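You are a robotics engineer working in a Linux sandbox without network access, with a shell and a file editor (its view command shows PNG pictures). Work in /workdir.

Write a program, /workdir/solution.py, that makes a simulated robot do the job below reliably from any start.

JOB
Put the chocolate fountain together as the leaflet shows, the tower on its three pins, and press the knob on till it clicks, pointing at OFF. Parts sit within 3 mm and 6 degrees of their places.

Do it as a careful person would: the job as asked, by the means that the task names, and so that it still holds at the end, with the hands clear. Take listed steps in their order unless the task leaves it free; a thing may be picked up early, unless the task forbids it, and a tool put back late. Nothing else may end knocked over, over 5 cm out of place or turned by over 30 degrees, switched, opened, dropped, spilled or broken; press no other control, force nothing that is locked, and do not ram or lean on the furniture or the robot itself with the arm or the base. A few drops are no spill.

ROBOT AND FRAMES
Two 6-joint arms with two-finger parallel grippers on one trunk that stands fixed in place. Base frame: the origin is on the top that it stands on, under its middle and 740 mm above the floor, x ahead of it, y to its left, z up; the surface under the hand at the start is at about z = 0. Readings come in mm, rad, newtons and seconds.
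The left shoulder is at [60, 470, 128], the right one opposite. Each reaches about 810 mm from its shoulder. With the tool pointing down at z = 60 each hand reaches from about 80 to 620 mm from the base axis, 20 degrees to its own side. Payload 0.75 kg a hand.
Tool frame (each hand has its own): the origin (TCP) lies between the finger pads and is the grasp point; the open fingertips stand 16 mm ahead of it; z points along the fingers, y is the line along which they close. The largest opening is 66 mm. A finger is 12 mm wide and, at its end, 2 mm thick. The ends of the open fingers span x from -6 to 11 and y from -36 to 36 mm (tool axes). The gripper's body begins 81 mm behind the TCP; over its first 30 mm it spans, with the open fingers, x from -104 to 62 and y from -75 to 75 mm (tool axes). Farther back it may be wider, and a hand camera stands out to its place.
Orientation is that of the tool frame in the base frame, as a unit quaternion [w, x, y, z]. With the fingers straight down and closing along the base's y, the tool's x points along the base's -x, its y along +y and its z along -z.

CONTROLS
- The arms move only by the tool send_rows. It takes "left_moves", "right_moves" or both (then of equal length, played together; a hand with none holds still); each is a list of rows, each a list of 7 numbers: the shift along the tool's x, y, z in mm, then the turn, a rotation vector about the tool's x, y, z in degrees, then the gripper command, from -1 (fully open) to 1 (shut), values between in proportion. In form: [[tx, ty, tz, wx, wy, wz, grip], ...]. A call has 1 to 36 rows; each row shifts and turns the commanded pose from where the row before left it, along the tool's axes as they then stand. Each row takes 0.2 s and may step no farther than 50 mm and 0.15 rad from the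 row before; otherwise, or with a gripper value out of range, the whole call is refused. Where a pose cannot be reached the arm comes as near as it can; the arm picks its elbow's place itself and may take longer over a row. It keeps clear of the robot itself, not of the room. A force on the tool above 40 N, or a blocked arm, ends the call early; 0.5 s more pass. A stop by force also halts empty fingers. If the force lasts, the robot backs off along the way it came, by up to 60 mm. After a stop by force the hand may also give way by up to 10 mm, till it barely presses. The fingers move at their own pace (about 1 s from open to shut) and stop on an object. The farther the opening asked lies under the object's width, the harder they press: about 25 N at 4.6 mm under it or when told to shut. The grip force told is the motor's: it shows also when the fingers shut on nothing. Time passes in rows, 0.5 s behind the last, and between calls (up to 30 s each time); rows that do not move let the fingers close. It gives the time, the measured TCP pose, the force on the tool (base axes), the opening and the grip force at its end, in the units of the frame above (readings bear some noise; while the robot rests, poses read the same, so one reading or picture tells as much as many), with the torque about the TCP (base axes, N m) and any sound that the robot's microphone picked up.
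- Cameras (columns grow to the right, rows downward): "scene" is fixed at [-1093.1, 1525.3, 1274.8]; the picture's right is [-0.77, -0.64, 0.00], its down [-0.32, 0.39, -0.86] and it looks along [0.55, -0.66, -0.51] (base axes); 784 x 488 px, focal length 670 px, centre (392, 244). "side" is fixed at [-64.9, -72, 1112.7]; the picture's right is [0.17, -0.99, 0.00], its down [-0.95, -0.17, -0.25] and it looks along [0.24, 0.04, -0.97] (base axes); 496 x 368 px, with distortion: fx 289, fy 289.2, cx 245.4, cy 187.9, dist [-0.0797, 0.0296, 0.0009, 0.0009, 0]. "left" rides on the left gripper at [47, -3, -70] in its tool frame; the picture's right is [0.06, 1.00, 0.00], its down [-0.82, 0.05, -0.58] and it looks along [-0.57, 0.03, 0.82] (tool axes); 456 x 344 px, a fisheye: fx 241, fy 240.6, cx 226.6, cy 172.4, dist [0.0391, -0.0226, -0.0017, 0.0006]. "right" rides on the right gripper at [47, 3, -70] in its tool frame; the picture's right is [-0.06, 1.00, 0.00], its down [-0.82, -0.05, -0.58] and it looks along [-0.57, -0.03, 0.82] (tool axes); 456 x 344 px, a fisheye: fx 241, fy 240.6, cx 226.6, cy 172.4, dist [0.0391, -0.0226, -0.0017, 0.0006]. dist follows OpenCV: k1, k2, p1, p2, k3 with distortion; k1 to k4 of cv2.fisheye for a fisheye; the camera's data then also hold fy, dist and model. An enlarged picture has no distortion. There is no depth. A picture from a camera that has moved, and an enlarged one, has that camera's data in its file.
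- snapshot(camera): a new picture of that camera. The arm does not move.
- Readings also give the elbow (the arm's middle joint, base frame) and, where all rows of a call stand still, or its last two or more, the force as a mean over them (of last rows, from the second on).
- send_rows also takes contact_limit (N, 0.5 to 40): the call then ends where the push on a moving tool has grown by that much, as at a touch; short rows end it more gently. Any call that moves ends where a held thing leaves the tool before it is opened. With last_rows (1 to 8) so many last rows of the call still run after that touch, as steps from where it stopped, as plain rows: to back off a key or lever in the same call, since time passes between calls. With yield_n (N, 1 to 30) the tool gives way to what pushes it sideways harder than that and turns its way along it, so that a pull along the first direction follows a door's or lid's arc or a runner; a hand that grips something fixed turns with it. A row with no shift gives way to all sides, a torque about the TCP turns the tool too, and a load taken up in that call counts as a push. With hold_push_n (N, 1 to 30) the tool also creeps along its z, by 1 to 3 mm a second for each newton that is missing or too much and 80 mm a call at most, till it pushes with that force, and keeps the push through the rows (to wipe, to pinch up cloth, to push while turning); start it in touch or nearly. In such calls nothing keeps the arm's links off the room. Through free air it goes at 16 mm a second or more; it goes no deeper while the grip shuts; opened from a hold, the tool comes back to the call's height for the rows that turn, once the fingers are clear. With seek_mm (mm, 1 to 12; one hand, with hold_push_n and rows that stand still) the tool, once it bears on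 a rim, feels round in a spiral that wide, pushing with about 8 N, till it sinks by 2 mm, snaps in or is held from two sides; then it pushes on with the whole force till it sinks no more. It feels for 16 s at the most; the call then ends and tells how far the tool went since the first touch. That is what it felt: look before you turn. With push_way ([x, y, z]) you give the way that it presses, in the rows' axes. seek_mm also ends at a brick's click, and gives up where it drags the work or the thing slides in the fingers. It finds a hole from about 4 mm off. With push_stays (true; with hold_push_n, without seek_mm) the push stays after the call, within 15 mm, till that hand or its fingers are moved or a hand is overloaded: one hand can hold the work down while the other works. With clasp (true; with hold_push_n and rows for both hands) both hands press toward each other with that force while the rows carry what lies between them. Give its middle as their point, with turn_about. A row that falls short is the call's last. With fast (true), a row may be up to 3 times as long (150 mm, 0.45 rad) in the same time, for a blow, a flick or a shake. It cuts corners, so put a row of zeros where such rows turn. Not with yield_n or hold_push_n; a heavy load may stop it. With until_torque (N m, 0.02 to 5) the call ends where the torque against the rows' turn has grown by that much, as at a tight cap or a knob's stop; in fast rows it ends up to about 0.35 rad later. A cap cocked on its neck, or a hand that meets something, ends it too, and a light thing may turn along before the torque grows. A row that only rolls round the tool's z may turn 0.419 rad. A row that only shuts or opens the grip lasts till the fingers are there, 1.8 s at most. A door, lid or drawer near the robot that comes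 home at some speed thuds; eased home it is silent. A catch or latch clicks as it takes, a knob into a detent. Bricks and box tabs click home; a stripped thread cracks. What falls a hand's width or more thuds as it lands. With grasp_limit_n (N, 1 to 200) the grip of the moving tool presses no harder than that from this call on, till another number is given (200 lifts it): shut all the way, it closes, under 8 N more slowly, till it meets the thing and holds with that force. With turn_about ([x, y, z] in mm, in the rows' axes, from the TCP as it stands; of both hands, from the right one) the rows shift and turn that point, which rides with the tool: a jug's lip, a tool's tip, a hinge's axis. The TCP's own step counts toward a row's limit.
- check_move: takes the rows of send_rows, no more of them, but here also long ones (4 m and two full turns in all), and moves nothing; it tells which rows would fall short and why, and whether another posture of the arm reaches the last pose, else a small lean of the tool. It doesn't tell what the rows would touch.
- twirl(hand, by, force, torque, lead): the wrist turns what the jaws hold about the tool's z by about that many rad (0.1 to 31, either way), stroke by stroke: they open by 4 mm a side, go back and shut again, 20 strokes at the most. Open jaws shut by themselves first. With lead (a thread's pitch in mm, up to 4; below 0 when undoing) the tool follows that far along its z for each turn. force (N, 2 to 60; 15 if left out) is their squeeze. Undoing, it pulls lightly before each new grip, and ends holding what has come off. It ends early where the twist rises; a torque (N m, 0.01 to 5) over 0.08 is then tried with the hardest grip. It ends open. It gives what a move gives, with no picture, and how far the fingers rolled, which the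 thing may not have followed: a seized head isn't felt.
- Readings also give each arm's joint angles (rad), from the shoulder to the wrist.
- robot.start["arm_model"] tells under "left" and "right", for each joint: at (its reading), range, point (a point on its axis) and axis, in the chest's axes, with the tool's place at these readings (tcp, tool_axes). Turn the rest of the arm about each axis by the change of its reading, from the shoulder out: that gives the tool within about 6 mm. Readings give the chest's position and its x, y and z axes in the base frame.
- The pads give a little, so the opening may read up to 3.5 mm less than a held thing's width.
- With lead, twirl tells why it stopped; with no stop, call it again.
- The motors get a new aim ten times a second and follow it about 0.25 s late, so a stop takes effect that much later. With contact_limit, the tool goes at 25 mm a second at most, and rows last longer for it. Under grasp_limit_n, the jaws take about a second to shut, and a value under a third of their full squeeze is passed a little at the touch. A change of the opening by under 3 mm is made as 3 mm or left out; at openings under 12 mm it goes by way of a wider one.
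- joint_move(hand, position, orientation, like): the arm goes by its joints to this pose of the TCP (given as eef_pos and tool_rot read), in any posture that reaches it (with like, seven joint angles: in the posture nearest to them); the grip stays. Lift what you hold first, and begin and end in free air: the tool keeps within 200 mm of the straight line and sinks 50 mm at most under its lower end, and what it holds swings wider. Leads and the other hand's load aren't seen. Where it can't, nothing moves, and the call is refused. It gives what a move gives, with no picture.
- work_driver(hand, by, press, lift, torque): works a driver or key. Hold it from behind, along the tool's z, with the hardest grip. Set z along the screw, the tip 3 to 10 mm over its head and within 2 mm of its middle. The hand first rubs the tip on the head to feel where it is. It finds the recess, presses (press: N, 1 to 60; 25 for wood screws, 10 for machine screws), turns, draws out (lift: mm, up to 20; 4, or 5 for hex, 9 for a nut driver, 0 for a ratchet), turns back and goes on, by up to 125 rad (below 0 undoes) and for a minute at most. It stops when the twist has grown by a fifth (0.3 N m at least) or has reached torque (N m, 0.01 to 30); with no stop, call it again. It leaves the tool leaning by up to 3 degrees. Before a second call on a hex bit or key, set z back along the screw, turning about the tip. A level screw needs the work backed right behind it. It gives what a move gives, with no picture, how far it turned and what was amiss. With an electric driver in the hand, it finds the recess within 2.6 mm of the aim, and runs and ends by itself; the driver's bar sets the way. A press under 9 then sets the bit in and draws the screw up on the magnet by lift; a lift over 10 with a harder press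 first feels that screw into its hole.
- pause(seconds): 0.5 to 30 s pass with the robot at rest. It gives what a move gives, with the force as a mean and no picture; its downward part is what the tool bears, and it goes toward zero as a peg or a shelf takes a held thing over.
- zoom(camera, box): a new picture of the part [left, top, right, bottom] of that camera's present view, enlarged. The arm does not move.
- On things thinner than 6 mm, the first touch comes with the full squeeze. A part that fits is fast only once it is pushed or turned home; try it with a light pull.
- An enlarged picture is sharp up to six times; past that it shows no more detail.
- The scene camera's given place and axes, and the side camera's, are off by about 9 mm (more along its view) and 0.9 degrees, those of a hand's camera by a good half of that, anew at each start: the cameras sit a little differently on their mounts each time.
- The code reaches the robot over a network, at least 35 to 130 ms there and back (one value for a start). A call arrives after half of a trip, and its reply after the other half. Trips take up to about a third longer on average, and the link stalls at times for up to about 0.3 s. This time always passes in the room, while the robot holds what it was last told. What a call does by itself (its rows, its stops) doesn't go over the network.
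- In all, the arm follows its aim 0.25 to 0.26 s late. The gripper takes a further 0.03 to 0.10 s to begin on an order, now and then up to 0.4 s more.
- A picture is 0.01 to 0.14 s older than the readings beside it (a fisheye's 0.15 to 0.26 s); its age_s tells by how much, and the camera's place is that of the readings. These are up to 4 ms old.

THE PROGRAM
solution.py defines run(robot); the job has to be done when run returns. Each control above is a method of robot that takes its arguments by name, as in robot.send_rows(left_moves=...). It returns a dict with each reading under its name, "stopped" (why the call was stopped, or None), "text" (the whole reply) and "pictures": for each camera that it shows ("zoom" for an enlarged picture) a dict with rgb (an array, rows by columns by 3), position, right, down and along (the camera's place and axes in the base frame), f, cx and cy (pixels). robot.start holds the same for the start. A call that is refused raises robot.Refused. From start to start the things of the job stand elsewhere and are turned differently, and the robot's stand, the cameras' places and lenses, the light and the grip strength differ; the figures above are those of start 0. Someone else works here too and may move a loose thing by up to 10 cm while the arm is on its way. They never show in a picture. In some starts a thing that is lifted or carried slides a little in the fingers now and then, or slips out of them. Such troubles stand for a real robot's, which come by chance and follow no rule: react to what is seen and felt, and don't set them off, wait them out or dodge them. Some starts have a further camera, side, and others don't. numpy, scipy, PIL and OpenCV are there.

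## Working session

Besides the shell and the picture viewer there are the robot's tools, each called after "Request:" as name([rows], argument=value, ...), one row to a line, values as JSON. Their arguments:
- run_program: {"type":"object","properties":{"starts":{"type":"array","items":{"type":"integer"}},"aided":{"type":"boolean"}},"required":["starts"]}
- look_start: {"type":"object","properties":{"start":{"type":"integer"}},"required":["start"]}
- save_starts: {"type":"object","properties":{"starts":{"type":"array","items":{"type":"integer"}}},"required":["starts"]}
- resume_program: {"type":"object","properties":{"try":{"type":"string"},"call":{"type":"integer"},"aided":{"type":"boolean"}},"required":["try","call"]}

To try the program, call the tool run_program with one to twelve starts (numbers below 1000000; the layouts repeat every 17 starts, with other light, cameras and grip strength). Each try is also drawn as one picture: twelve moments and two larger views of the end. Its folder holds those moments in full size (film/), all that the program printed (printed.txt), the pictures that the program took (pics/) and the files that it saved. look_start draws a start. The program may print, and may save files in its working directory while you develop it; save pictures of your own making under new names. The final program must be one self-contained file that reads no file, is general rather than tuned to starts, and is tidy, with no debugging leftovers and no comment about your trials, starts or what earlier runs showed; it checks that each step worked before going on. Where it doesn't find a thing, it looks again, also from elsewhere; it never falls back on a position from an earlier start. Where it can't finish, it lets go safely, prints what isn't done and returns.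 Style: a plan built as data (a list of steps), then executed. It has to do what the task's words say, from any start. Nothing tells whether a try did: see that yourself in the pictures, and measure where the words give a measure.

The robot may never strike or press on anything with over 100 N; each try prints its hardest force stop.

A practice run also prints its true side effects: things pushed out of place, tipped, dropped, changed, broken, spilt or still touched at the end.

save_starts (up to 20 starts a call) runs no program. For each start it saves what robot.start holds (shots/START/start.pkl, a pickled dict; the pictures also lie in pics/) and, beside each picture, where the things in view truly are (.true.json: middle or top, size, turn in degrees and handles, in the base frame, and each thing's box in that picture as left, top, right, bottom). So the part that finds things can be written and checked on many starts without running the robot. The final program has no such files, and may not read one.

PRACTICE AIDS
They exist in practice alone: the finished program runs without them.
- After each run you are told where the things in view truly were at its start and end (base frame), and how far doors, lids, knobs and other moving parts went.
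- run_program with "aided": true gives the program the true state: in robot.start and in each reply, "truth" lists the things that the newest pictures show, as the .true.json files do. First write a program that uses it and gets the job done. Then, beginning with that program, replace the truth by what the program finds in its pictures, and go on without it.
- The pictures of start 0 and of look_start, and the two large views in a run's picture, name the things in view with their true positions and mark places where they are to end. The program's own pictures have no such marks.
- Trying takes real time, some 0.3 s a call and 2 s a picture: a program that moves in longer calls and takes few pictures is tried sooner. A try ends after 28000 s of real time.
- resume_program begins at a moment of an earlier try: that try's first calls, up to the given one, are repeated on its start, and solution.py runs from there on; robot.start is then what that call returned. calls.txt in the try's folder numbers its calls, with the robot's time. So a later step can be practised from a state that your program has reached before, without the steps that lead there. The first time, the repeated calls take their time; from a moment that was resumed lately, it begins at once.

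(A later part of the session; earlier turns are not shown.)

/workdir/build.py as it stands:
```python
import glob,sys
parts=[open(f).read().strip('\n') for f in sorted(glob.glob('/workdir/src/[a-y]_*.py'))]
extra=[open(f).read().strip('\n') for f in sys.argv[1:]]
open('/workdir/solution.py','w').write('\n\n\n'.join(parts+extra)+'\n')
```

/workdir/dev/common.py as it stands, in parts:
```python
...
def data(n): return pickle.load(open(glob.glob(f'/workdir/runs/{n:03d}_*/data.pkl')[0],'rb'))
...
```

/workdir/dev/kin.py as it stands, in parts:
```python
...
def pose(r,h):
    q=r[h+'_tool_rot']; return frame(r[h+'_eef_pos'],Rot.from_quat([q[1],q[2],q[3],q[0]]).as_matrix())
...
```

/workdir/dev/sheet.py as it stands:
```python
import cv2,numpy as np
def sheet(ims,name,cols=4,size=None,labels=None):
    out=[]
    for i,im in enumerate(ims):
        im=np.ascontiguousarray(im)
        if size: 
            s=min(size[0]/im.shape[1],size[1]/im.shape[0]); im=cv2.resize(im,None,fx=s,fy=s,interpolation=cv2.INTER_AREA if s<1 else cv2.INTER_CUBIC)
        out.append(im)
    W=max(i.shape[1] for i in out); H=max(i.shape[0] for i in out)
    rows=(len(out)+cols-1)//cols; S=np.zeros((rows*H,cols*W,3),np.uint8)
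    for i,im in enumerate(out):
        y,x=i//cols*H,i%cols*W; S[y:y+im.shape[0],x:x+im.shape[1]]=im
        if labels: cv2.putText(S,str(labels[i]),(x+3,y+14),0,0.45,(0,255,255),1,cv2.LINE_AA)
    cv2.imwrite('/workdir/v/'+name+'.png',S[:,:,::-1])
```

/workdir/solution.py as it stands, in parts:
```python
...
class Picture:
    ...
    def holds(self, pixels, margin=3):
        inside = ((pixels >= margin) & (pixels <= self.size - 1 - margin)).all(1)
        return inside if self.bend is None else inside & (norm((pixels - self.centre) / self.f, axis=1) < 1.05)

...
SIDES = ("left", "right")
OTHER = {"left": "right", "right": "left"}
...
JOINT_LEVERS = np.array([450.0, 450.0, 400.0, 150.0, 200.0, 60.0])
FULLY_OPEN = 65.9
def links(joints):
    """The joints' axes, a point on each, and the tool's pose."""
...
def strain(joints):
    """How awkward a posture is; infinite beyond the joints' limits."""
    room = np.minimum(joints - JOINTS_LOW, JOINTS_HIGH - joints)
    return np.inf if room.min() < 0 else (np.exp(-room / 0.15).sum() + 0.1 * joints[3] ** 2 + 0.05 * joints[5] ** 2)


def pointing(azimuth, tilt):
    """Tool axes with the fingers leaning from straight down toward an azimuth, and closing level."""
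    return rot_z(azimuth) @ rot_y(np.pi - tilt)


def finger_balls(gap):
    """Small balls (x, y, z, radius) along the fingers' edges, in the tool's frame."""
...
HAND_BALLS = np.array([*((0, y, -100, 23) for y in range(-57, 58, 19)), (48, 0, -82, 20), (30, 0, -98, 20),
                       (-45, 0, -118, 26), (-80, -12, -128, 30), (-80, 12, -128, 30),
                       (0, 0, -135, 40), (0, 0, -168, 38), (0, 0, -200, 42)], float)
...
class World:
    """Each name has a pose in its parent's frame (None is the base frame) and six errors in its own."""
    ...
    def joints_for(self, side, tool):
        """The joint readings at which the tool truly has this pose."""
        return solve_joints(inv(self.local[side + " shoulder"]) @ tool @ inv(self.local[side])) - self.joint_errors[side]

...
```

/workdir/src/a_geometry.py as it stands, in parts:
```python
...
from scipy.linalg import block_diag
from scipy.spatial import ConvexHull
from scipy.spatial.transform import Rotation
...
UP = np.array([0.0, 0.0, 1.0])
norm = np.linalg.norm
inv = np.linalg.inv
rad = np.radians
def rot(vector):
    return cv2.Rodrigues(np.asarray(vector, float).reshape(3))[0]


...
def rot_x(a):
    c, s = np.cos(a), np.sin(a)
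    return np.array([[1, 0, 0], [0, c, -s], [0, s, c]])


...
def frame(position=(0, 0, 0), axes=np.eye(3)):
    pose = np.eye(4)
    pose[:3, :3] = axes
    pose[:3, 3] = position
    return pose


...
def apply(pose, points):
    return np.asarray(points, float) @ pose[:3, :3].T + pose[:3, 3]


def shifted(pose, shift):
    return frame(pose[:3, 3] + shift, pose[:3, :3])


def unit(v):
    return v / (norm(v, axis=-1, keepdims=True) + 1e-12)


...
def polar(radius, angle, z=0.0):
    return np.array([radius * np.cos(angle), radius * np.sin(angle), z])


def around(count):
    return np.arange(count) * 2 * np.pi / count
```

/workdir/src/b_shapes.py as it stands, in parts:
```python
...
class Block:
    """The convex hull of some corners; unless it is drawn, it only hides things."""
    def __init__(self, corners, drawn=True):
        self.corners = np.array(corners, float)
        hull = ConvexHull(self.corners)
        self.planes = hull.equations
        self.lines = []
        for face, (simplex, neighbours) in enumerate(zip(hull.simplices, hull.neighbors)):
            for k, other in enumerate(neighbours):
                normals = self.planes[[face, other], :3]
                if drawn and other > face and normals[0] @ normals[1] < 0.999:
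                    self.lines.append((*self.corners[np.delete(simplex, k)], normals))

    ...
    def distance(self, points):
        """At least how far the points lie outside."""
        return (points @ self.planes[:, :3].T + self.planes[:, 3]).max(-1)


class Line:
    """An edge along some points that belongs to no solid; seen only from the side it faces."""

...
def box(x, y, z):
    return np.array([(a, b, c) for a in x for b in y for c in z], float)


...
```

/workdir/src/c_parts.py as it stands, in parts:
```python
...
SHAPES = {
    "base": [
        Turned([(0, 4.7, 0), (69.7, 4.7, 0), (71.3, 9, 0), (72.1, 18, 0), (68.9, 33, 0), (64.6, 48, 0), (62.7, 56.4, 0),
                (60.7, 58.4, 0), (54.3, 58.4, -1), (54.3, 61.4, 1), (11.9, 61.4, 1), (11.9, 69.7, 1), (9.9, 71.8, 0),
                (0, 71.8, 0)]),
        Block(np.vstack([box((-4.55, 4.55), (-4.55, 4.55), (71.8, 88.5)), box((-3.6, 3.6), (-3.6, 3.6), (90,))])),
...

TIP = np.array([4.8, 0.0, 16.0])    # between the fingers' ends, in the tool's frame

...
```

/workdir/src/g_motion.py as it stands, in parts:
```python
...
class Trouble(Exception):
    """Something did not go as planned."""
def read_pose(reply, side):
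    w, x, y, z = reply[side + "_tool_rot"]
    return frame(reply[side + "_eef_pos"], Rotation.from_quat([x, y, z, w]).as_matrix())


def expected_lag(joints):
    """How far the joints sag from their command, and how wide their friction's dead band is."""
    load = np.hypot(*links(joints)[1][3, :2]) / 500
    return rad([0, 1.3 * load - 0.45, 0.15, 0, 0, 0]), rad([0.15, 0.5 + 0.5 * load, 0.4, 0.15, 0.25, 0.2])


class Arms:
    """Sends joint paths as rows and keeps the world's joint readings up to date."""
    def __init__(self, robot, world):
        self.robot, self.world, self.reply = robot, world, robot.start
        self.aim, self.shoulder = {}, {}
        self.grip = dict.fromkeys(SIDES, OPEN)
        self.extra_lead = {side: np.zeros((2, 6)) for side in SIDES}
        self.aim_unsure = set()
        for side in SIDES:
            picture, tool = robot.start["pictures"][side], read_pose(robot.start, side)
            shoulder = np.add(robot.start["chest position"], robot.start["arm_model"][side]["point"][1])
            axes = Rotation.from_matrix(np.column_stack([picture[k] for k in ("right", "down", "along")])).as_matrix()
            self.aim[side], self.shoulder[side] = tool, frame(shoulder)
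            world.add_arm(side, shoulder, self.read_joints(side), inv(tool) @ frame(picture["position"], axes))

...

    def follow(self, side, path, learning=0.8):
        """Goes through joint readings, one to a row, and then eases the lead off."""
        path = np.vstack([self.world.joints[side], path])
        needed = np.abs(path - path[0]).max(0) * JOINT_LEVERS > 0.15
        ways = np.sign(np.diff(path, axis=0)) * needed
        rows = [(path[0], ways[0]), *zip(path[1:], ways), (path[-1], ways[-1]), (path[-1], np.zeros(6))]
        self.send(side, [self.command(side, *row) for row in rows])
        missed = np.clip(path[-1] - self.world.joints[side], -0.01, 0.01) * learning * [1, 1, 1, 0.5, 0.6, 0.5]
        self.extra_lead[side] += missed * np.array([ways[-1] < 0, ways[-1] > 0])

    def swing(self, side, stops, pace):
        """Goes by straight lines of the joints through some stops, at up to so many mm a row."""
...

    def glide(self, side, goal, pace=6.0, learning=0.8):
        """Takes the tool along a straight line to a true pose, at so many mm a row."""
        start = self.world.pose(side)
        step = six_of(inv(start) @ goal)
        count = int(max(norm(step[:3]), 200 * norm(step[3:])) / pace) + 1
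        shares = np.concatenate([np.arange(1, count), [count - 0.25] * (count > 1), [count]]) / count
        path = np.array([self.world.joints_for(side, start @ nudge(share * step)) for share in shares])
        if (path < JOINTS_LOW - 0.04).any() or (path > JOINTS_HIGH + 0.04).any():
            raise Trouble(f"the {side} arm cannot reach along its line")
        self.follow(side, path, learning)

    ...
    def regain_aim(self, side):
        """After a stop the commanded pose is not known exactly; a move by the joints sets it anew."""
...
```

Request:
run_program(starts=[8])

```text
start 8: the program ran to its end; ended at 205 s after 91 calls; force stops 0; side effects: none; picture: runs/012_start8/film.png
truly, at the start (base frame, mm): fountain basin middle [297.0, 272.0, 17.0], turned -6.0 degrees; fountain auger middle [454.0, 179.0, 92.0], turned -90.0 degrees; fountain tower middle [584.0, 180.0, 83.0], turned -122.0 degrees; large fountain tier middle [246.0, -159.0, 19.0], turned -12.0 degrees; middle fountain tier middle [395.0, -212.0, 17.0], turned -98.0 degrees; small fountain tier middle [136.0, -335.0, 15.0], turned 138.0 degrees; fountain crown middle [451.0, -333.0, 14.0], turned -25.0 degrees; fountain knob middle [108.0, 145.0, 9.0], turned -96.0 degrees; fountain base middle [323.0, 0.0, 45.0], turned -90.0 degrees; auger stand middle [454.0, 179.0, 13.0], turned -90.0 degrees; leaflet middle [622.0, -271.0, 133.0], turned -94.0 degrees
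truly, at the end (base frame, mm): fountain basin middle [297.0, 272.0, 17.0], turned -6.0 degrees; fountain auger middle [454.0, 179.0, 92.0], turned -90.0 degrees; fountain tower middle [584.0, 180.0, 83.0], turned -122.0 degrees; large fountain tier middle [246.0, -159.0, 19.0], turned -12.0 degrees; middle fountain tier middle [395.0, -212.0, 17.0], turned -98.0 degrees; small fountain tier middle [136.0, -335.0, 15.0], turned 138.0 degrees; fountain crown middle [451.0, -333.0, 14.0], turned -25.0 degrees; fountain knob middle [108.0, 145.0, 9.0], turned -96.0 degrees; auger stand middle [454.0, 179.0, 13.0], turned -90.0 degrees; fountain base middle [323.0, 0.0, 45.0], turned -90.0 degrees; leaflet middle [622.0, -271.0, 133.0], turned -94.0 degrees
same 4 rows mean [-0.23 -0.08 -0.05 -0.16 -0.09 -0.26 -1.31 -1.5   1.15] 
      std [0.14 0.07 0.11 0.1  0.19 0.19 0.5  0.67 0.34]
[[-0.17 -0.13  0.05 -0.2  -0.36 -0.33 -0.8  -1.6   1.3 ]
 [-0.35 -0.23  0.1  -0.12 -0.23 -0.53 -2.1  -1.7   1.3 ]
 [-0.25 -0.04 -0.17 -0.15  0.14 -0.38 -1.6  -1.4   1.2 ]
 [-0.13 -0.16 -0.05 -0.12  0.08 -0.1  -1.3  -0.5   1.3 ]
 [-0.04 -0.03 -0.15 -0.18  0.05 -0.   -0.5  -0.7   1.2 ]
 [-0.53 -0.04  0.07  0.04 -0.33 -0.51 -1.9  -2.8   0.4 ]
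 [-0.18 -0.01 -0.07 -0.33 -0.12 -0.1  -1.2  -1.9   0.9 ]
 [-0.16 -0.03 -0.21 -0.22  0.07 -0.12 -1.1  -1.4   1.6 ]]
jit 4 rows mean [-0.12 -0.1  -0.04 -0.12 -0.16 -0.2  -0.58 -0.97  1.29] 
      std [0.12 0.1  0.18 0.2  0.23 0.25 0.34 0.46 0.55]

jit eased mean [-0.1  -0.09  0.07 -0.09 -0.12 -0.21 -0.71 -0.62  0.34] 
      std [0.09 0.1  0.13 0.11 0.1  0.23 0.5  0.45 0.87]

jit slow mean [-0.08 -0.02 -0.01 -0.13 -0.01 -0.15 -0.66 -0.64  0.26] 
      std [0.12 0.08 0.07 0.18 0.16 0.26 0.46 0.26 0.57]

jit very slow mean [-0.04 -0.02  0.18 -0.1  -0.   -0.05 -0.73 -0.08 -1.07] 
      std [0.11 0.09 0.07 0.23 0.21 0.19 0.63 0.31 1.07]
[[ 0.01 -0.12  0.17 -0.36 -0.17  0.26 -0.9  -0.58  0.06]
 [-0.05 -0.11  0.27 -0.07 -0.26 -0.05 -0.54 -0.22 -0.69]
 [ 0.   -0.13  0.18 -0.35 -0.09  0.12 -1.13 -0.36 -0.17]
 [ 0.13  0.05  0.31 -0.27 -0.07  0.09 -0.2   0.28 -2.38]
 [-0.08  0.03  0.11  0.34 -0.06 -0.25  0.37  0.39 -0.9 ]
 [-0.15  0.14  0.15  0.04  0.43 -0.26 -1.52  0.12 -2.91]
 [-0.22  0.03  0.14  0.09  0.23 -0.26 -1.54 -0.28 -1.71]
 [ 0.06 -0.07  0.07 -0.22 -0.05 -0.05 -0.35 -0.02  0.09]]
dither mean [-0.05  0.67  0.59  0.09  0.02 -0.11  0.32 -0.41 -8.74] 
      std [0.13 0.12 0.19 0.15 0.17 0.25 0.44 0.79 0.96]
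```

```bash
cd /workdir
python - <<'EOF'
s=open('src/g_motion.py').read()
s=s.replace("self.aim_unsure = set()","self.aim_unsure = set(SIDES)")
s=s.replace("def follow(self, side, path, learning=0.8)","def follow(self, side, path, learning)")
s=s.replace("JOINT_LEVERS > 0.15","JOINT_LEVERS > 0.3")
s=s.replace("learning * [1, 1, 1, 0.5, 0.6, 0.5]","learning * [0.6, 1, 1, 0.4, 0.5, 0.3]")
s=s.replace("pace=6.0, learning=0.8","pace=6.0, learning=0.6")
s=s.replace("rad([0, 1.3 * load - 0.45, 0.15, 0, 0, 0]), rad([0.15, 0.5 + 0.5 * load, 0.4, 0.15, 0.25, 0.2])","rad([0, 0.9 * load - 0.1, 0.25, 0, 0.05, 0]), rad([0.1, 0.5 + 0.5 * load, 0.35, 0.1, 0.2, 0.15])")
open('src/g_motion.py','w').write(s)
s=open('src/c_parts.py').read()
s=s.replace('''TIP = np''','''BOARD = np.array([(x, y, z) for x, z in ((0, 0), (134, 265)) for y in (-210, 210)], float)
SHAPES["leaflet"] = [Block(np.vstack([BOARD, BOARD + (1, 0, 0)]))]


def drum(*rings):
    return Block([polar(radius * 1.02, a, z) for radius, z in rings for a in around(16)], drawn=False)


BULKS = {   # convex wrappings, for keeping clear
    "base": [drum((72, 0), (72, 20), (62, 61)), drum((12, 61), (12, 72), (6, 90)),
             Block(box((-146, -40), (-38, 38), (0, 29.2)), drawn=False)],
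    "basin": [drum((53.4, 0), (70, 17), (86, 34))],
    "stand": [drum((45, 0), (45, 12))],
    "auger": [drum(*((11, z) for z in range(0, 151, 25)), (4, 160))],
    "tower": [drum((40, 0), (40, 4)), drum((24.5, 4), (24.5, 33), (24.5, 62), (21.5, 100), (18.5, 134), (15.4, 166))],
    "large tier": [drum((62, 0), (46, 15), (25.5, 27)), drum((25.5, 27), (25.5, 38))],
    "middle tier": [drum((50, 0), (38, 13), (22.5, 23)), drum((22.5, 23), (22.5, 34))],
    "small tier": [drum((39, 0), (30, 11), (19.5, 19)), drum((19.5, 19), (19.5, 30))],
    "crown": [drum((19.5, 0), (29, 28))],
    "knob": [drum((14.5, 0), (14.5, 17))],
    "leaflet": [Block(np.vstack([BOARD, box((193,), (-210, 210), (0, 265))]), drawn=False)],
}
ROBOT_BULKS = [(frame(), drum((60, 0), (60, 110), (35, 250))), (frame((-50, 0, 250)), drum((45, 0), (45, 900)))]
ARM_FOOT = [drum((110, -128), (110, -105)), drum((70, -105), (70, 0))]

TIP = np''')
open('src/c_parts.py','w').write(s)
s=open('src/b_shapes.py').read()
s=s.replace('''        self.planes = hull.equations
        self.lines''','''        self.planes = np.unique(hull.equations.round(5), axis=0)
        self.middle = (self.corners.min(0) + self.corners.max(0)) / 2
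        self.radius = norm(self.corners - self.middle, axis=1).max()
        self.lines''').replace("normals = self.planes[[face, other], :3]","normals = hull.equations[[face, other], :3]")
s=s.replace('''        """At least how far the points lie outside."""
        return (points @ self.planes[:, :3].T + self.planes[:, 3]).max(-1)
''','''        """At least how far the points lie outside."""
        distance = norm(points - self.middle, axis=1) - self.radius
        near = distance < 100
        distance[near] = np.maximum(distance[near], (points[near] @ self.planes[:, :3].T + self.planes[:, 3]).max(1))
        return distance
''')
open('src/b_shapes.py','w').write(s)
EOF
cat > src/h_planning.py <<'EOF'
# ----------------------------------------------------------------------------------------------
# Keeping clear: postures, paths and places to look from
# ----------------------------------------------------------------------------------------------

TRAVEL_ROOM = 18.0
UNSEEN = [Block(box((-400, 900), (-900, 900), (-10, 175)), drawn=False),    # what may stand where nothing is known yet
          Block([(x, y, z) for x, z in ((390, 0), (520, 275), (900, 275), (900, 0)) for y in (-900, 900)], drawn=False)]


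class Room:
    """What is in the way of one arm, as the world stands now, and what that arm holds."""

    def __init__(self, world, side, gap=FULLY_OPEN, held=None, without=(), other_joints=None, surveyed=True):
        self.world, self.side = world, side
        carried = [name for name in BULKS if world.parent.get(name) in SIDES]
        self.obstacles = [(inv(world.pose(name)), block) for name in BULKS if name in world.slot
                          and name not in (*without, *carried) for block in BULKS[name]]
        self.obstacles += [(inv(pose), block) for pose, block in ROBOT_BULKS]
        self.obstacles += [(np.eye(4), block) for block in UNSEEN if not surveyed]
        self.feet = [(inv(world.pose(each + " shoulder")), block) for each in SIDES for block in ARM_FOOT]
        self.wall = apply(world.pose("leaflet"), (193, 0, 0))[0] if "leaflet" in world.slot else 700.0
        self.tool_balls = np.vstack([HAND_BALLS, finger_balls(gap), self.load(side) if held is None else held])
        other = OTHER[side]
        other_balls = np.vstack([HAND_BALLS, [(0, y, z, r) for y in (-35, 35) for z, r in ((0, 22), (-50, 35))], self.load(other)[::3]])
        self.other = world.balls(other, world.joints[other] if other_joints is None else other_joints, other_balls)

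    def load(self, side):
        held = [name for name in BULKS if self.world.parent.get(name) == side]
        return np.vstack([np.zeros((0, 4)), *(part_balls(name, self.world.local[name]) for name in held)])

    def free(self, points, obstacles=None):
        """How far points are from everything that stands."""
        return np.min([block.distance(apply(back, points)) for back, block in obstacles or self.obstacles], axis=0)

    def from_other_arm(self, points):
        return (cdist(points, self.other[:, :3]) - self.other[:, 3]).min(1)

    def room(self, postures):
        """The least distance between the arm and anything else, for each posture."""
        balls = np.array([self.world.balls(self.side, joints, self.tool_balls) for joints in postures])
        points, radii = balls[:, 4:, :3].reshape(-1, 3), balls[:, 4:, 3].ravel()
        free = np.min([self.free(points, self.obstacles + self.feet), points[:, 2], self.wall - points[:, 0],
                       self.from_other_arm(points) - 15], axis=0)
        return (free - radii).reshape(len(balls), -1).min(1)

    def passable(self, stops):
        """Whether straight lines of the joints through the stops keep their distance; near the ends it may be less."""
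        path = np.vstack([np.linspace(a, b, int(np.abs((b - a) * JOINT_LEVERS).sum() / 20) + 2) for a, b in zip(stops, stops[1:])])
        run = np.concatenate([[0], np.cumsum(norm(np.diff(path, axis=0) * JOINT_LEVERS, axis=1))])
        first, last = self.room(path[[0, -1]])
        wanted = np.minimum(TRAVEL_ROOM, np.minimum(first - 1 + 0.1 * run, last - 1 + 0.1 * run[::-1] * 0 + 0.1 * (run[-1] - run)))
        return all((self.room(path[k::4]) >= wanted[k::4]).all() for k in range(min(4, len(path))))

    def exits(self, joints):
        """Postures above and behind one, to go by."""
        tool = links(joints)[2]
        back = -unit(tool[:3, 3] * [1, 1, 0])
        poses = [shifted(tool, up * UP + way * back) for up, way in ((50, 0), (110, 0), (110, 60), (190, 20), (190, 120), (280, 100))]
        return [[]] + [[q] for q in map(solve_joints, poses) if strain(q) < np.inf and self.passable([joints, q])]

    def route(self, goal):
        """The stops of a clear way from the present joints to a goal."""
        start = self.world.joints[self.side]
        if self.passable([start, goal]):
            return [goal]
        ends = list(product(self.exits(start), self.exits(goal)))
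        random = np.random.default_rng(0)
        detours = [[]] + [[(start + goal) / 2 + random.normal([0, -0.45, 0, 0, 0, 0], [0.35, 0.25, 0.3, 0.3, 0.3, 0.3])] for _ in range(25)]
        routes = [[start, *a, *via, *b, goal] for a, b in ends for via in detours if not via or strain(via[0]) < np.inf]
        routes.sort(key=lambda stops: norm(np.diff(stops, axis=0) * JOINT_LEVERS, axis=1).sum() + 100 * len(stops))
        routes = [stops for stops in routes if self.room(stops[1:-1] or [goal]).min() > TRAVEL_ROOM][:150]
        for stops in routes:
            if self.passable(stops):
                return stops[1:]
        raise Trouble(f"no clear way for the {self.side} arm")

    def viewpoints(self, target, slants, distances, size=40.0, bearing=None):
        """Postures, best first, whose camera has a point in clear sight in the free part of its picture.

        Slants are the wished angles of the line of sight from straight down, the first liked best.
        """
        mount = self.world.local[self.side + " camera"]
        sight = mount[:3, :3] @ rot_x(rad(14)) @ UP
        offset = np.arctan2(-sight[0], sight[2])
        options = []
        for (i, slant), (k, distance), azimuth in product(enumerate(slants), enumerate(distances), around(24)):
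            axes = pointing(azimuth, rad(slant) - offset)
            eye = target - distance * axes @ sight
            joints = self.world.joints_for(self.side, frame(eye - axes @ mount[:3, 3], axes))
            aside = 0 if bearing is None else 3 * np.cos(azimuth - bearing) ** 2
            travel = 0.15 * norm(joints - self.world.joints[self.side])
            options.append((strain(joints) + 0.4 * i + 0.4 * k + aside + travel, joints, eye))
        for cost, joints, eye in sorted(options, key=lambda option: option[0]):
            if cost == np.inf:
                return
            line = eye + np.outer(np.linspace(0.1, 1 - size / norm(target - eye), 20), target - eye)
            if self.room([joints])[0] > TRAVEL_ROOM + 5 and self.free(line).min() > 0 and self.from_other_arm(line).min() > 0:
                yield joints


def part_balls(name, pose):
    corners = apply(pose, np.vstack([block.corners for block in BULKS[name]]))
    return np.column_stack([corners, np.zeros(len(corners))])
EOF
sed -i 's/ + 0.1 \* run\[::-1\] \* 0//' src/h_planning.py
sed -i 's/^from scipy.spatial import ConvexHull/from scipy.spatial import ConvexHull\nfrom scipy.spatial.distance import cdist/' src/a_geometry.py
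cat > dev/p1.py <<'EOF'
import pickle,time
def run(robot):
    np.set_printoptions(precision=2,suppress=True,linewidth=200)
    W=World(); A=Arms(robot,W); pics=[]
    for s in SIDES: A.regain_aim(s)
    def go(s,q):
        t=time.time(); r=Room(W,s,surveyed=False).route(q); print(s,len(r),q,round(time.time()-t,2)); A.swing(s,r,35)
    HOME=np.array([0,-0.55,1.55,0,1.6,0])
    go('right',HOME)
    for s,pts in (('left',[(400,130),(580,330),(300,430),(140,220),(560,60)]),('right',[(260,-90),(470,-170),(260,-320),(70,-200),(560,-200)])):
        for k,p in enumerate(pts):
            q=next(Room(W,s,surveyed=False).viewpoints(np.array([*p,0.]),(20,10,30,40,50),(430,380,480),size=260),None)
            if q is None: print('none',p); continue
            go(s,q); pics.append(dict(robot.snapshot(camera=s)['pictures'][s],side=s,joints=dict(W.joints)))
        go(s,HOME)
    pickle.dump(dict(pics=pics,start=robot.start),open('data.pkl','wb'))
EOF
python build.py dev/p1.py
cat > dev/mock.py <<'EOF'
"""kinematic stand-in for the robot, no pictures"""
from common import *
import kin
from scipy.spatial.transform import Rotation as Rot
class Refused(Exception): pass
class Mock:
    Refused=Refused
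    def __init__(s,start):
        s.start=pickle.load(open(f'/workdir/shots/{start}/start.pkl','rb')); s.T={h:kin.pose(s.start,h) for h in kin.SH}; s.rows=0
    def reply(s):
        r=dict(s.start)
        for h,T in s.T.items():
            x,y,z,w=Rot.from_matrix(T[:3,:3]).as_quat(); r[h+'_eef_pos']=T[:3,3].tolist(); r[h+'_tool_rot']=[w,x,y,z]
        r['stopped']=None; return r
    def send_rows(s,left_moves=(),right_moves=(),**k):
        for h,rows in (('left',left_moves),('right',right_moves)):
            for r in rows:
                assert np.linalg.norm(r[:3])<=50 and np.linalg.norm(np.radians(r[3:6]))<=0.15
                s.T[h]=s.T[h]@kin.frame(r[:3],kin.rot(np.radians(r[3:6]))); s.rows+=1
        return s.reply()
    def joint_move(s,**k): return s.reply()
    def snapshot(s,camera): return s.reply()
EOF
cd dev && python - <<'EOF'
from mock import *
G={}; exec(open('/workdir/solution.py').read(),G)
import os; os.chdir('/tmp')
for s in (0,3): m=Mock(s); G['run'](m); print(m.rows)
EOF
```

```text
right 1 [ 0.   -0.55  1.55  0.    1.6   0.  ] 0.01
left 1 [-0.8   0.16  1.   -0.    1.99 -0.02] 0.0
left 1 [-0.28  0.    1.3   0.    1.68 -0.02] 0.0
left 1 [-0.54 -0.51  1.69 -0.02  1.97 -1.07] 0.0
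left 1 [-0.92 -0.45  1.65  0.02  1.95  1.18] 0.0
left 1 [-0.46  0.15  1.25 -0.18  1.47  0.58] 0.01
left 1 [ 0.   -0.55  1.55  0.    1.6   0.  ] 0.01
right 1 [ 0.97  0.    1.21 -0.01  1.94 -0.6 ] 0.01
right 1 [ 0.62  0.28  1.   -0.    1.88 -0.17] 0.0
right 1 [ 0.27 -0.46  1.66 -0.02  1.95 -1.31] 0.01
right 1 [ 1.17 -0.36  1.58 -0.02  1.92 -1.45] 0.0
right 1 [ 0.38  0.15  1.11  0.06  1.74 -0.39] 0.01
right 1 [ 0.   -0.55  1.55  0.    1.6   0.  ] 0.01
313
right 1 [ 0.   -0.55  1.55  0.    1.6   0.  ] 0.0
left 1 [-0.8   0.17  1.   -0.    2.   -0.02] 0.0
left 1 [-0.28  0.01  1.29  0.    1.69 -0.02] 0.0
left 1 [-0.53 -0.5   1.69 -0.02  1.97 -1.06] 0.0
left 1 [-0.93 -0.45  1.65  0.02  1.95  1.18] 0.0
left 1 [-0.46  0.15  1.25 -0.18  1.47  0.58] 0.01
left 1 [ 0.   -0.55  1.55  0.    1.6   0.  ] 0.01
right 1 [ 0.97  0.01  1.2  -0.01  1.95 -0.61] 0.01
right 1 [ 0.61  0.29  0.99 -0.    1.89 -0.17] 0.0
right 1 [ 0.27 -0.45  1.65 -0.02  1.95 -1.31] 0.01
right 1 [ 1.17 -0.35  1.57 -0.02  1.92 -1.45] 0.0
right 1 [ 0.37  0.15  1.1   0.06  1.74 -0.4 ] 0.01
right 1 [ 0.   -0.55  1.55  0.    1.6   0.  ] 0.01
294
```

Request:
run_program(starts=[102,103,105,106,110,112,116,117])

```text
start 102: the program ran to its end; ended at 73 s after 25 calls; force stops 0; side effects: none; picture: runs/013_start102/film.png
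truly, at the start (base frame, mm): fountain basin middle [373.0, 396.0, 17.0], turned -70.0 degrees; fountain auger middle [445.0, 225.0, 92.0], turned -90.0 degrees; fountain tower middle [553.0, 165.0, 83.0], turned 122.0 degrees; large fountain tier middle [159.0, -112.0, 19.0], turned -93.0 degrees; middle fountain tier middle [405.0, -104.0, 17.0], turned -99.0 degrees; small fountain tier middle [326.0, -229.0, 15.0], turned 85.0 degrees; fountain crown middle [73.0, -240.0, 14.0], turned -112.0 degrees; fountain knob middle [188.0, 212.0, 9.0], turned -153.0 degrees; fountain base middle [323.0, 100.0, 45.0], turned -90.0 degrees; leaflet middle [606.0, -175.0, 133.0], turned -86.0 degrees; auger stand middle [445.0, 225.0, 13.0], turned -90.0 degrees
truly, at the end (base frame, mm): fountain basin middle [373.0, 396.0, 17.0], turned -70.0 degrees; fountain auger middle [445.0, 225.0, 92.0], turned -90.0 degrees; fountain tower middle [553.0, 165.0, 83.0], turned 122.0 degrees; large fountain tier middle [159.0, -112.0, 19.0], turned -93.0 degrees; middle fountain tier middle [405.0, -104.0, 17.0], turned -99.0 degrees; small fountain tier middle [326.0, -229.0, 15.0], turned 85.0 degrees; fountain crown middle [73.0, -240.0, 14.0], turned -112.0 degrees; fountain knob middle [188.0, 212.0, 9.0], turned -153.0 degrees
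right 1 [ 0.   -0.55  1.55  0.    1.6   0.  ] 0.01
left 1 [-0.8   0.16  1.   -0.    2.   -0.02] 0.0
left 1 [-0.28  0.01  1.3   0.    1.69 -0.02] 0.0
left 1 [-0.53 -0.51  1.69 -0.02  1.97 -1.07] 0.01
left 1 [-0.92 -0.45  1.65  0.02  1.95  1.18] 0.0
left 1 [-0.46  0.15  1.25 -0.18  1.47  0.58] 0.01
left 1 [ 0.   -0.55  1.55  0.    1.6   0.  ] 0.01
right 1 [ 0.97  0.    1.21 -0.01  1.95 -0.6 ] 0.01
right 1 [ 0.62  0.28  0.99 -0.    1.89 -0.17] 0.0
right 1 [ 0.27 -0.46  1.66 -0.02  1.95 -1.31] 0.01
right 1 [ 1.17 -0.36  1.58 -0.02  1.92 -1.45] 0.0
right 1 [ 0.38  0.15  1.11  0.06  1.74 -0.39] 0.01
right 1 [ 0.   -0.55  1.55  0.    1.6   0.  ] 0.01

start 103: the program ran to its end; ended at 76 s after 26 calls; force stops 0; side effects: none; picture: runs/013_start103/film.png
truly, at the start (base frame, mm): fountain basin middle [305.0, 447.0, 17.0], turned 149.0 degrees; fountain auger middle [395.0, 275.0, 92.0], turned -90.0 degrees; fountain tower middle [531.0, 248.0, 83.0], turned -102.0 degrees; large fountain tier middle [174.0, -37.0, 19.0], turned 173.0 degrees; middle fountain tier middle [327.0, -35.0, 17.0], turned -108.0 degrees; small fountain tier middle [96.0, -179.0, 15.0], turned -150.0 degrees; fountain crown middle [381.0, -180.0, 14.0], turned 70.0 degrees; fountain knob middle [66.0, 162.0, 9.0], turned -27.0 degrees; leaflet middle [558.0, -95.0, 133.0], turned -92.0 degrees; auger stand middle [395.0, 275.0, 13.0], turned -90.0 degrees; fountain base middle [273.0, 150.0, 45.0], turned -90.0 degrees
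truly, at the end (base frame, mm): fountain basin middle [305.0, 447.0, 17.0], turned 149.0 degrees; fountain auger middle [395.0, 275.0, 92.0], turned -90.0 degrees; fountain tower middle [531.0, 248.0, 83.0], turned -102.0 degrees; large fountain tier middle [174.0, -37.0, 19.0], turned 173.0 degrees; middle fountain tier middle [327.0, -35.0, 17.0], turned -108.0 degrees; small fountain tier middle [96.0, -179.0, 15.0], turned -150.0 degrees; fountain crown middle [381.0, -180.0, 14.0], turned 70.0 degrees; fountain knob middle [66.0, 162.0, 9.0], turned -27.0 degrees
right 1 [ 0.   -0.55  1.55  0.    1.6   0.  ] 0.01
left 1 [-0.8   0.16  1.   -0.    2.   -0.02] 0.0
left 1 [-0.28  0.    1.3   0.    1.69 -0.02] 0.0
left 1 [-0.54 -0.51  1.69 -0.02  1.97 -1.07] 0.01
left 1 [-0.92 -0.45  1.65  0.02  1.95  1.18] 0.0
left 1 [-0.46  0.15  1.25 -0.18  1.47  0.59] 0.01
left 1 [ 0.   -0.55  1.55  0.    1.6   0.  ] 0.01
right 1 [ 0.97 -0.    1.21 -0.01  1.94 -0.6 ] 0.01
right 1 [ 0.62  0.28  1.   -0.    1.88 -0.17] 0.0
right 1 [ 0.26 -0.46  1.66 -0.02  1.95 -1.31] 0.01
right 1 [ 1.17 -0.36  1.58 -0.02  1.92 -1.46] 0.0
right 1 [ 0.38  0.14  1.12  0.06  1.74 -0.39] 0.01
right 1 [ 0.   -0.55  1.55  0.    1.6   0.  ] 0.01

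start 105: the program ran to its end; ended at 69 s after 25 calls; force stops 0; side effects: none; picture: runs/013_start105/film.png
truly, at the start (base frame, mm): fountain basin middle [191.0, 312.0, 17.0], turned 172.0 degrees; fountain auger middle [356.0, 250.0, 92.0], turned -70.0 degrees; fountain tower middle [448.0, 374.0, 83.0], turned 73.0 degrees; large fountain tier middle [144.0, -57.0, 19.0], turned 173.0 degrees; middle fountain tier middle [289.0, -104.0, 17.0], turned -77.0 degrees; small fountain tier middle [-6.0, -144.0, 15.0], turned 162.0 degrees; fountain crown middle [116.0, -331.0, 14.0], turned 98.0 degrees; fountain knob middle [47.0, 212.0, 9.0], turned 50.0 degrees; leaflet middle [514.0, -267.0, 133.0], turned -87.0 degrees; auger stand middle [356.0, 250.0, 13.0], turned -70.0 degrees; fountain base middle [223.0, 100.0, 45.0], turned -90.0 degrees
truly, at the end (base frame, mm): fountain basin middle [191.0, 312.0, 17.0], turned 172.0 degrees; fountain auger middle [356.0, 250.0, 92.0], turned -70.0 degrees; fountain tower middle [448.0, 374.0, 83.0], turned 73.0 degrees; large fountain tier middle [144.0, -57.0, 19.0], turned 173.0 degrees; middle fountain tier middle [289.0, -104.0, 17.0], turned -77.0 degrees; small fountain tier middle [-6.0, -144.0, 15.0], turned 162.0 degrees; fountain crown middle [116.0, -331.0, 14.0], turned 98.0 degrees; fountain knob middle [47.0, 212.0, 9.0], turned 50.0 degrees; leaflet middle [514.0, -267.0, 133.0], turned -87.0 degrees
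right 1 [ 0.   -0.55  1.55  0.    1.6   0.  ] 0.0
left 1 [-0.8   0.17  1.   -0.    2.   -0.02] 0.0
left 1 [-0.28  0.01  1.29  0.    1.69 -0.02] 0.0
left 1 [-0.53 -0.5   1.69 -0.02  1.97 -1.06] 0.01
left 1 [-0.92 -0.45  1.65  0.02  1.95  1.18] 0.0
left 1 [-0.46  0.15  1.25 -0.18  1.47  0.58] 0.01
left 1 [ 0.   -0.55  1.55  0.    1.6   0.  ] 0.01
right 1 [ 0.97  0.01  1.2  -0.01  1.95 -0.61] 0.01
right 1 [ 0.61  0.29  0.99 -0.    1.88 -0.17] 0.0
right 1 [ 0.33 -0.52  1.7  -0.02  1.98 -0.99] 0.01
right 1 [ 1.17 -0.35  1.57 -0.02  1.92 -1.45] 0.0
right 1 [ 0.37  0.15  1.1   0.06  1.74 -0.4 ] 0.01
right 1 [ 0.   -0.55  1.55  0.    1.6   0.  ] 0.01

start 106: the program ran to its end; ended at 75 s after 26 calls; force stops 0; side effects: none; picture: runs/013_start106/film.png
truly, at the start (base frame, mm): fountain basin middle [282.0, 432.0, 17.0], turned -32.0 degrees; fountain auger middle [577.0, 204.0, 92.0], turned -92.0 degrees; fountain tower middle [674.0, 424.0, 83.0], turned -24.0 degrees; large fountain tier middle [305.0, -65.0, 19.0], turned -7.0 degrees; middle fountain tier middle [456.0, -13.0, 17.0], turned 86.0 degrees; small fountain tier middle [343.0, -207.0, 15.0], turned 37.0 degrees; fountain crown middle [492.0, -183.0, 14.0], turned -151.0 degrees; fountain knob middle [579.0, 322.0, 9.0], turned 177.0 degrees; fountain base middle [373.0, 150.0, 45.0], turned -90.0 degrees; auger stand middle [577.0, 204.0, 13.0], turned -92.0 degrees; leaflet middle [662.0, -108.0, 133.0], turned -87.0 degrees
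truly, at the end (base frame, mm): fountain basin middle [282.0, 432.0, 17.0], turned -32.0 degrees; fountain auger middle [577.0, 204.0, 92.0], turned -92.0 degrees; fountain tower middle [674.0, 424.0, 83.0], turned -24.0 degrees; large fountain tier middle [305.0, -65.0, 19.0], turned -7.0 degrees; middle fountain tier middle [456.0, -13.0, 17.0], turned 86.0 degrees; small fountain tier middle [343.0, -207.0, 15.0], turned 37.0 degrees; fountain crown middle [492.0, -183.0, 14.0], turned -151.0 degrees; fountain knob middle [579.0, 322.0, 9.0], turned 177.0 degrees
right 1 [ 0.   -0.55  1.55  0.    1.6   0.  ] 0.01
left 1 [-0.8   0.16  1.   -0.    2.   -0.02] 0.0
left 1 [-0.28  0.    1.3   0.    1.68 -0.02] 0.01
left 1 [-0.54 -0.5   1.69 -0.02  1.97 -1.07] 0.01
left 1 [-0.92 -0.45  1.65  0.02  1.95  1.18] 0.0
left 1 [-0.46  0.15  1.25 -0.18  1.47  0.58] 0.01
left 1 [ 0.   -0.55  1.55  0.    1.6   0.  ] 0.01
right 1 [ 0.97  0.    1.21 -0.01  1.94 -0.61] 0.01
right 1 [ 0.62  0.28  1.   -0.    1.88 -0.17] 0.0
right 1 [ 0.26 -0.46  1.65 -0.02  1.95 -1.32] 0.01
right 1 [ 1.17 -0.35  1.57 -0.02  1.92 -1.46] 0.0
right 1 [ 0.37  0.14  1.12  0.06  1.74 -0.4 ] 0.01
right 1 [ 0.   -0.55  1.55  0.    1.6   0.  ] 0.01

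start 110: the program ran to its end; ended at 72 s after 25 calls; force stops 0; side effects: none; picture: runs/013_start110/film.png
truly, at the start (base frame, mm): fountain basin middle [297.0, 272.0, 17.0], turned -6.0 degrees; fountain auger middle [454.0, 179.0, 92.0], turned -90.0 degrees; fountain tower middle [584.0, 180.0, 83.0], turned -122.0 degrees; large fountain tier middle [246.0, -159.0, 19.0], turned -12.0 degrees; middle fountain tier middle [395.0, -212.0, 17.0], turned -98.0 degrees; small fountain tier middle [136.0, -335.0, 15.0], turned 138.0 degrees; fountain crown middle [451.0, -333.0, 14.0], turned -25.0 degrees; fountain knob middle [108.0, 145.0, 9.0], turned -96.0 degrees; fountain base middle [323.0, 0.0, 45.0], turned -90.0 degrees; auger stand middle [454.0, 179.0, 13.0], turned -90.0 degrees; leaflet middle [622.0, -271.0, 133.0], turned -94.0 degrees
truly, at the end (base frame, mm): fountain basin middle [297.0, 272.0, 17.0], turned -6.0 degrees; fountain auger middle [454.0, 179.0, 92.0], turned -90.0 degrees; fountain tower middle [584.0, 180.0, 83.0], turned -122.0 degrees; large fountain tier middle [246.0, -159.0, 19.0], turned -12.0 degrees; middle fountain tier middle [395.0, -212.0, 17.0], turned -98.0 degrees; small fountain tier middle [136.0, -335.0, 15.0], turned 138.0 degrees; fountain crown middle [451.0, -333.0, 14.0], turned -25.0 degrees; fountain knob middle [108.0, 145.0, 9.0], turned -96.0 degrees
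right 1 [ 0.   -0.55  1.55  0.    1.6   0.  ] 0.01
left 1 [-0.8   0.16  1.   -0.    2.   -0.02] 0.0
left 1 [-0.28  0.    1.3   0.    1.69 -0.02] 0.0
left 1 [-0.54 -0.5   1.69 -0.02  1.97 -1.07] 0.01
left 1 [-0.92 -0.45  1.65  0.02  1.95  1.18] 0.0
left 1 [-0.46  0.15  1.25 -0.18  1.47  0.58] 0.01
left 1 [ 0.   -0.55  1.55  0.    1.6   0.  ] 0.01
right 1 [ 0.97  0.    1.21 -0.01  1.95 -0.61] 0.01
right 1 [ 0.61  0.28  1.   -0.    1.88 -0.17] 0.0
right 1 [ 0.26 -0.46  1.65 -0.02  1.95 -1.32] 0.01
right 1 [ 1.17 -0.35  1.57 -0.02  1.92 -1.46] 0.0
right 1 [ 0.37  0.14  1.11  0.06  1.74 -0.4 ] 0.01
right 1 [ 0.   -0.55  1.55  0.    1.6   0.  ] 0.01

start 112: the program ran to its end; ended at 76 s after 26 calls; force stops 0; side effects: none; picture: runs/013_start112/film.png
truly, at the start (base frame, mm): fountain basin middle [253.0, 362.0, 17.0], turned -90.0 degrees; fountain auger middle [427.0, 292.0, 92.0], turned -80.0 degrees; fountain tower middle [426.0, 460.0, 83.0], turned -135.0 degrees; large fountain tier middle [173.0, -22.0, 19.0], turned 25.0 degrees; middle fountain tier middle [478.0, 127.0, 17.0], turned -11.0 degrees; small fountain tier middle [152.0, -227.0, 15.0], turned -14.0 degrees; fountain crown middle [286.0, -219.0, 14.0], turned 146.0 degrees; fountain knob middle [124.0, 320.0, 9.0], turned 69.0 degrees; fountain base middle [273.0, 150.0, 45.0], turned -90.0 degrees; leaflet middle [572.0, -201.0, 133.0], turned -87.0 degrees; auger stand middle [427.0, 292.0, 13.0], turned -80.0 degrees
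truly, at the end (base frame, mm): fountain basin middle [253.0, 362.0, 17.0], turned -90.0 degrees; fountain auger middle [427.0, 292.0, 92.0], turned -80.0 degrees; fountain tower middle [426.0, 460.0, 83.0], turned -135.0 degrees; large fountain tier middle [173.0, -22.0, 19.0], turned 25.0 degrees; middle fountain tier middle [478.0, 127.0, 17.0], turned -11.0 degrees; small fountain tier middle [152.0, -227.0, 15.0], turned -14.0 degrees; fountain crown middle [286.0, -219.0, 14.0], turned 146.0 degrees; fountain knob middle [124.0, 320.0, 9.0], turned 69.0 degrees
right 1 [ 0.   -0.55  1.55  0.    1.6   0.  ] 0.02
left 1 [-0.8   0.16  1.   -0.    2.   -0.02] 0.0
left 1 [-0.28  0.    1.3   0.    1.69 -0.02] 0.0
left 1 [-0.54 -0.51  1.69 -0.02  1.97 -1.07] 0.0
left 1 [-0.92 -0.45  1.65  0.02  1.95  1.18] 0.0
left 1 [-0.46  0.15  1.25 -0.18  1.47  0.58] 0.01
left 1 [ 0.   -0.55  1.55  0.    1.6   0.  ] 0.01
right 1 [ 0.97  0.    1.21 -0.01  1.95 -0.61] 0.01
right 1 [ 0.61  0.28  1.   -0.    1.88 -0.17] 0.0
right 1 [ 0.26 -0.46  1.65 -0.02  1.95 -1.32] 0.01
right 1 [ 1.17 -0.35  1.57 -0.02  1.92 -1.46] 0.0
right 1 [ 0.37  0.15  1.11  0.06  1.74 -0.4 ] 0.01
right 1 [ 0.   -0.55  1.55  0.    1.6   0.  ] 0.01

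start 116: the program ran to its end; ended at 75 s after 26 calls; force stops 0; side effects: none; picture: runs/013_start116/film.png
truly, at the start (base frame, mm): fountain basin middle [361.0, 517.0, 17.0], turned -109.0 degrees; fountain auger middle [547.0, 203.0, 92.0], turned -72.0 degrees; fountain tower middle [379.0, 312.0, 83.0], turned -9.0 degrees; large fountain tier middle [130.0, 76.0, 19.0], turned -92.0 degrees; middle fountain tier middle [470.0, -84.0, 17.0], turned 83.0 degrees; small fountain tier middle [191.0, -173.0, 15.0], turned 48.0 degrees; fountain crown middle [474.0, -211.0, 14.0], turned 14.0 degrees; fountain knob middle [230.0, 180.0, 9.0], turned -179.0 degrees; fountain base middle [373.0, 150.0, 45.0], turned -90.0 degrees; auger stand middle [547.0, 203.0, 13.0], turned -72.0 degrees; leaflet middle [665.0, -155.0, 133.0], turned -91.0 degrees
truly, at the end (base frame, mm): fountain basin middle [361.0, 517.0, 17.0], turned -109.0 degrees; fountain auger middle [547.0, 203.0, 92.0], turned -72.0 degrees; fountain tower middle [379.0, 312.0, 83.0], turned -9.0 degrees; large fountain tier middle [130.0, 76.0, 19.0], turned -92.0 degrees; middle fountain tier middle [470.0, -84.0, 17.0], turned 83.0 degrees; small fountain tier middle [191.0, -173.0, 15.0], turned 48.0 degrees; fountain crown middle [474.0, -211.0, 14.0], turned 14.0 degrees; fountain knob middle [230.0, 180.0, 9.0], turned -179.0 degrees
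right 1 [ 0.   -0.55  1.55  0.    1.6   0.  ] 0.01
left 1 [-0.8   0.16  1.   -0.    1.99 -0.02] 0.0
left 1 [-0.28  0.    1.3   0.    1.68 -0.02] 0.0
left 1 [-0.54 -0.51  1.69 -0.02  1.97 -1.07] 0.0
left 1 [-0.92 -0.45  1.65  0.02  1.95  1.18] 0.0
left 1 [-0.46  0.15  1.25 -0.18  1.46  0.58] 0.01
left 1 [ 0.   -0.55  1.55  0.    1.6   0.  ] 0.01
right 1 [ 0.97  0.01  1.2  -0.01  1.94 -0.6 ] 0.01
right 1 [ 0.62  0.29  0.99 -0.    1.88 -0.17] 0.0
right 1 [ 0.33 -0.52  1.7  -0.02  1.98 -0.98] 0.01
right 1 [ 1.18 -0.35  1.57 -0.02  1.92 -1.45] 0.0
right 1 [ 0.37  0.15  1.11  0.06  1.74 -0.4 ] 0.01
right 1 [ 0.   -0.55  1.55  0.    1.6   0.  ] 0.01

start 117: the program ran to its end; ended at 69 s after 25 calls; force stops 0; side effects: none; picture: runs/013_start117/film.png
truly, at the start (base frame, mm): fountain basin middle [305.0, 457.0, 17.0], turned 81.0 degrees; fountain auger middle [550.0, 201.0, 92.0], turned -66.0 degrees; fountain tower middle [604.0, 335.0, 83.0], turned -130.0 degrees; large fountain tier middle [360.0, -8.0, 19.0], turned -98.0 degrees; middle fountain tier middle [210.0, -14.0, 17.0], turned 176.0 degrees; small fountain tier middle [345.0, -183.0, 15.0], turned -71.0 degrees; fountain crown middle [133.0, -137.0, 14.0], turned -124.0 degrees; fountain knob middle [488.0, -12.0, 9.0], turned 145.0 degrees; fountain base middle [373.0, 150.0, 45.0], turned -90.0 degrees; leaflet middle [682.0, -178.0, 133.0], turned -90.0 degrees; auger stand middle [550.0, 201.0, 13.0], turned -66.0 degrees
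truly, at the end (base frame, mm): fountain basin middle [305.0, 457.0, 17.0], turned 81.0 degrees; fountain auger middle [550.0, 201.0, 92.0], turned -66.0 degrees; fountain tower middle [604.0, 335.0, 83.0], turned -130.0 degrees; large fountain tier middle [360.0, -8.0, 19.0], turned -98.0 degrees; middle fountain tier middle [210.0, -14.0, 17.0], turned 176.0 degrees; small fountain tier middle [345.0, -183.0, 15.0], turned -71.0 degrees; fountain crown middle [133.0, -137.0, 14.0], turned -124.0 degrees; fountain knob middle [488.0, -12.0, 9.0], turned 145.0 degrees
right 1 [ 0.   -0.55  1.55  0.    1.6   0.  ] 0.0
left 1 [-0.8   0.17  1.   -0.    1.99 -0.02] 0.0
left 1 [-0.28  0.01  1.29  0.    1.68 -0.02] 0.0
left 1 [-0.53 -0.51  1.69 -0.02  1.97 -1.06] 0.01
left 1 [-0.92 -0.45  1.65  0.02  1.95  1.18] 0.0
left 1 [-0.46  0.15  1.25 -0.18  1.47  0.58] 0.01
left 1 [ 0.   -0.55  1.55  0.    1.6   0.  ] 0.01
right 1 [ 0.97  0.01  1.2  -0.01  1.94 -0.6 ] 0.01
right 1 [ 0.61  0.28  0.99 -0.    1.88 -0.17] 0.0
right 1 [ 0.33 -0.52  1.7  -0.02  1.97 -0.98] 0.01
right 1 [ 1.17 -0.35  1.57 -0.02  1.92 -1.45] 0.01
right 1 [ 0.37  0.15  1.11  0.06  1.74 -0.4 ] 0.01
right 1 [ 0.   -0.55  1.55  0.    1.6   0.  ] 0.01
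```

```bash
cd /workdir/dev && ls ../runs | tail -8 && python - <<'EOF'
from common import *
ims=[];lab=[]
for s in (105,117):
    D=pickle.load(open(f'/workdir/runs/013_start{s}/data.pkl','rb'))
    for i,p in enumerate(D['pics']): ims.append(p['rgb']); lab.append(f'{s} {i}')
sheet(ims,'a',5,size=(380,290),labels=lab)
EOF
```

```text
013_start102
013_start103
013_start105
013_start106
013_start110
013_start112
013_start116
013_start117
```

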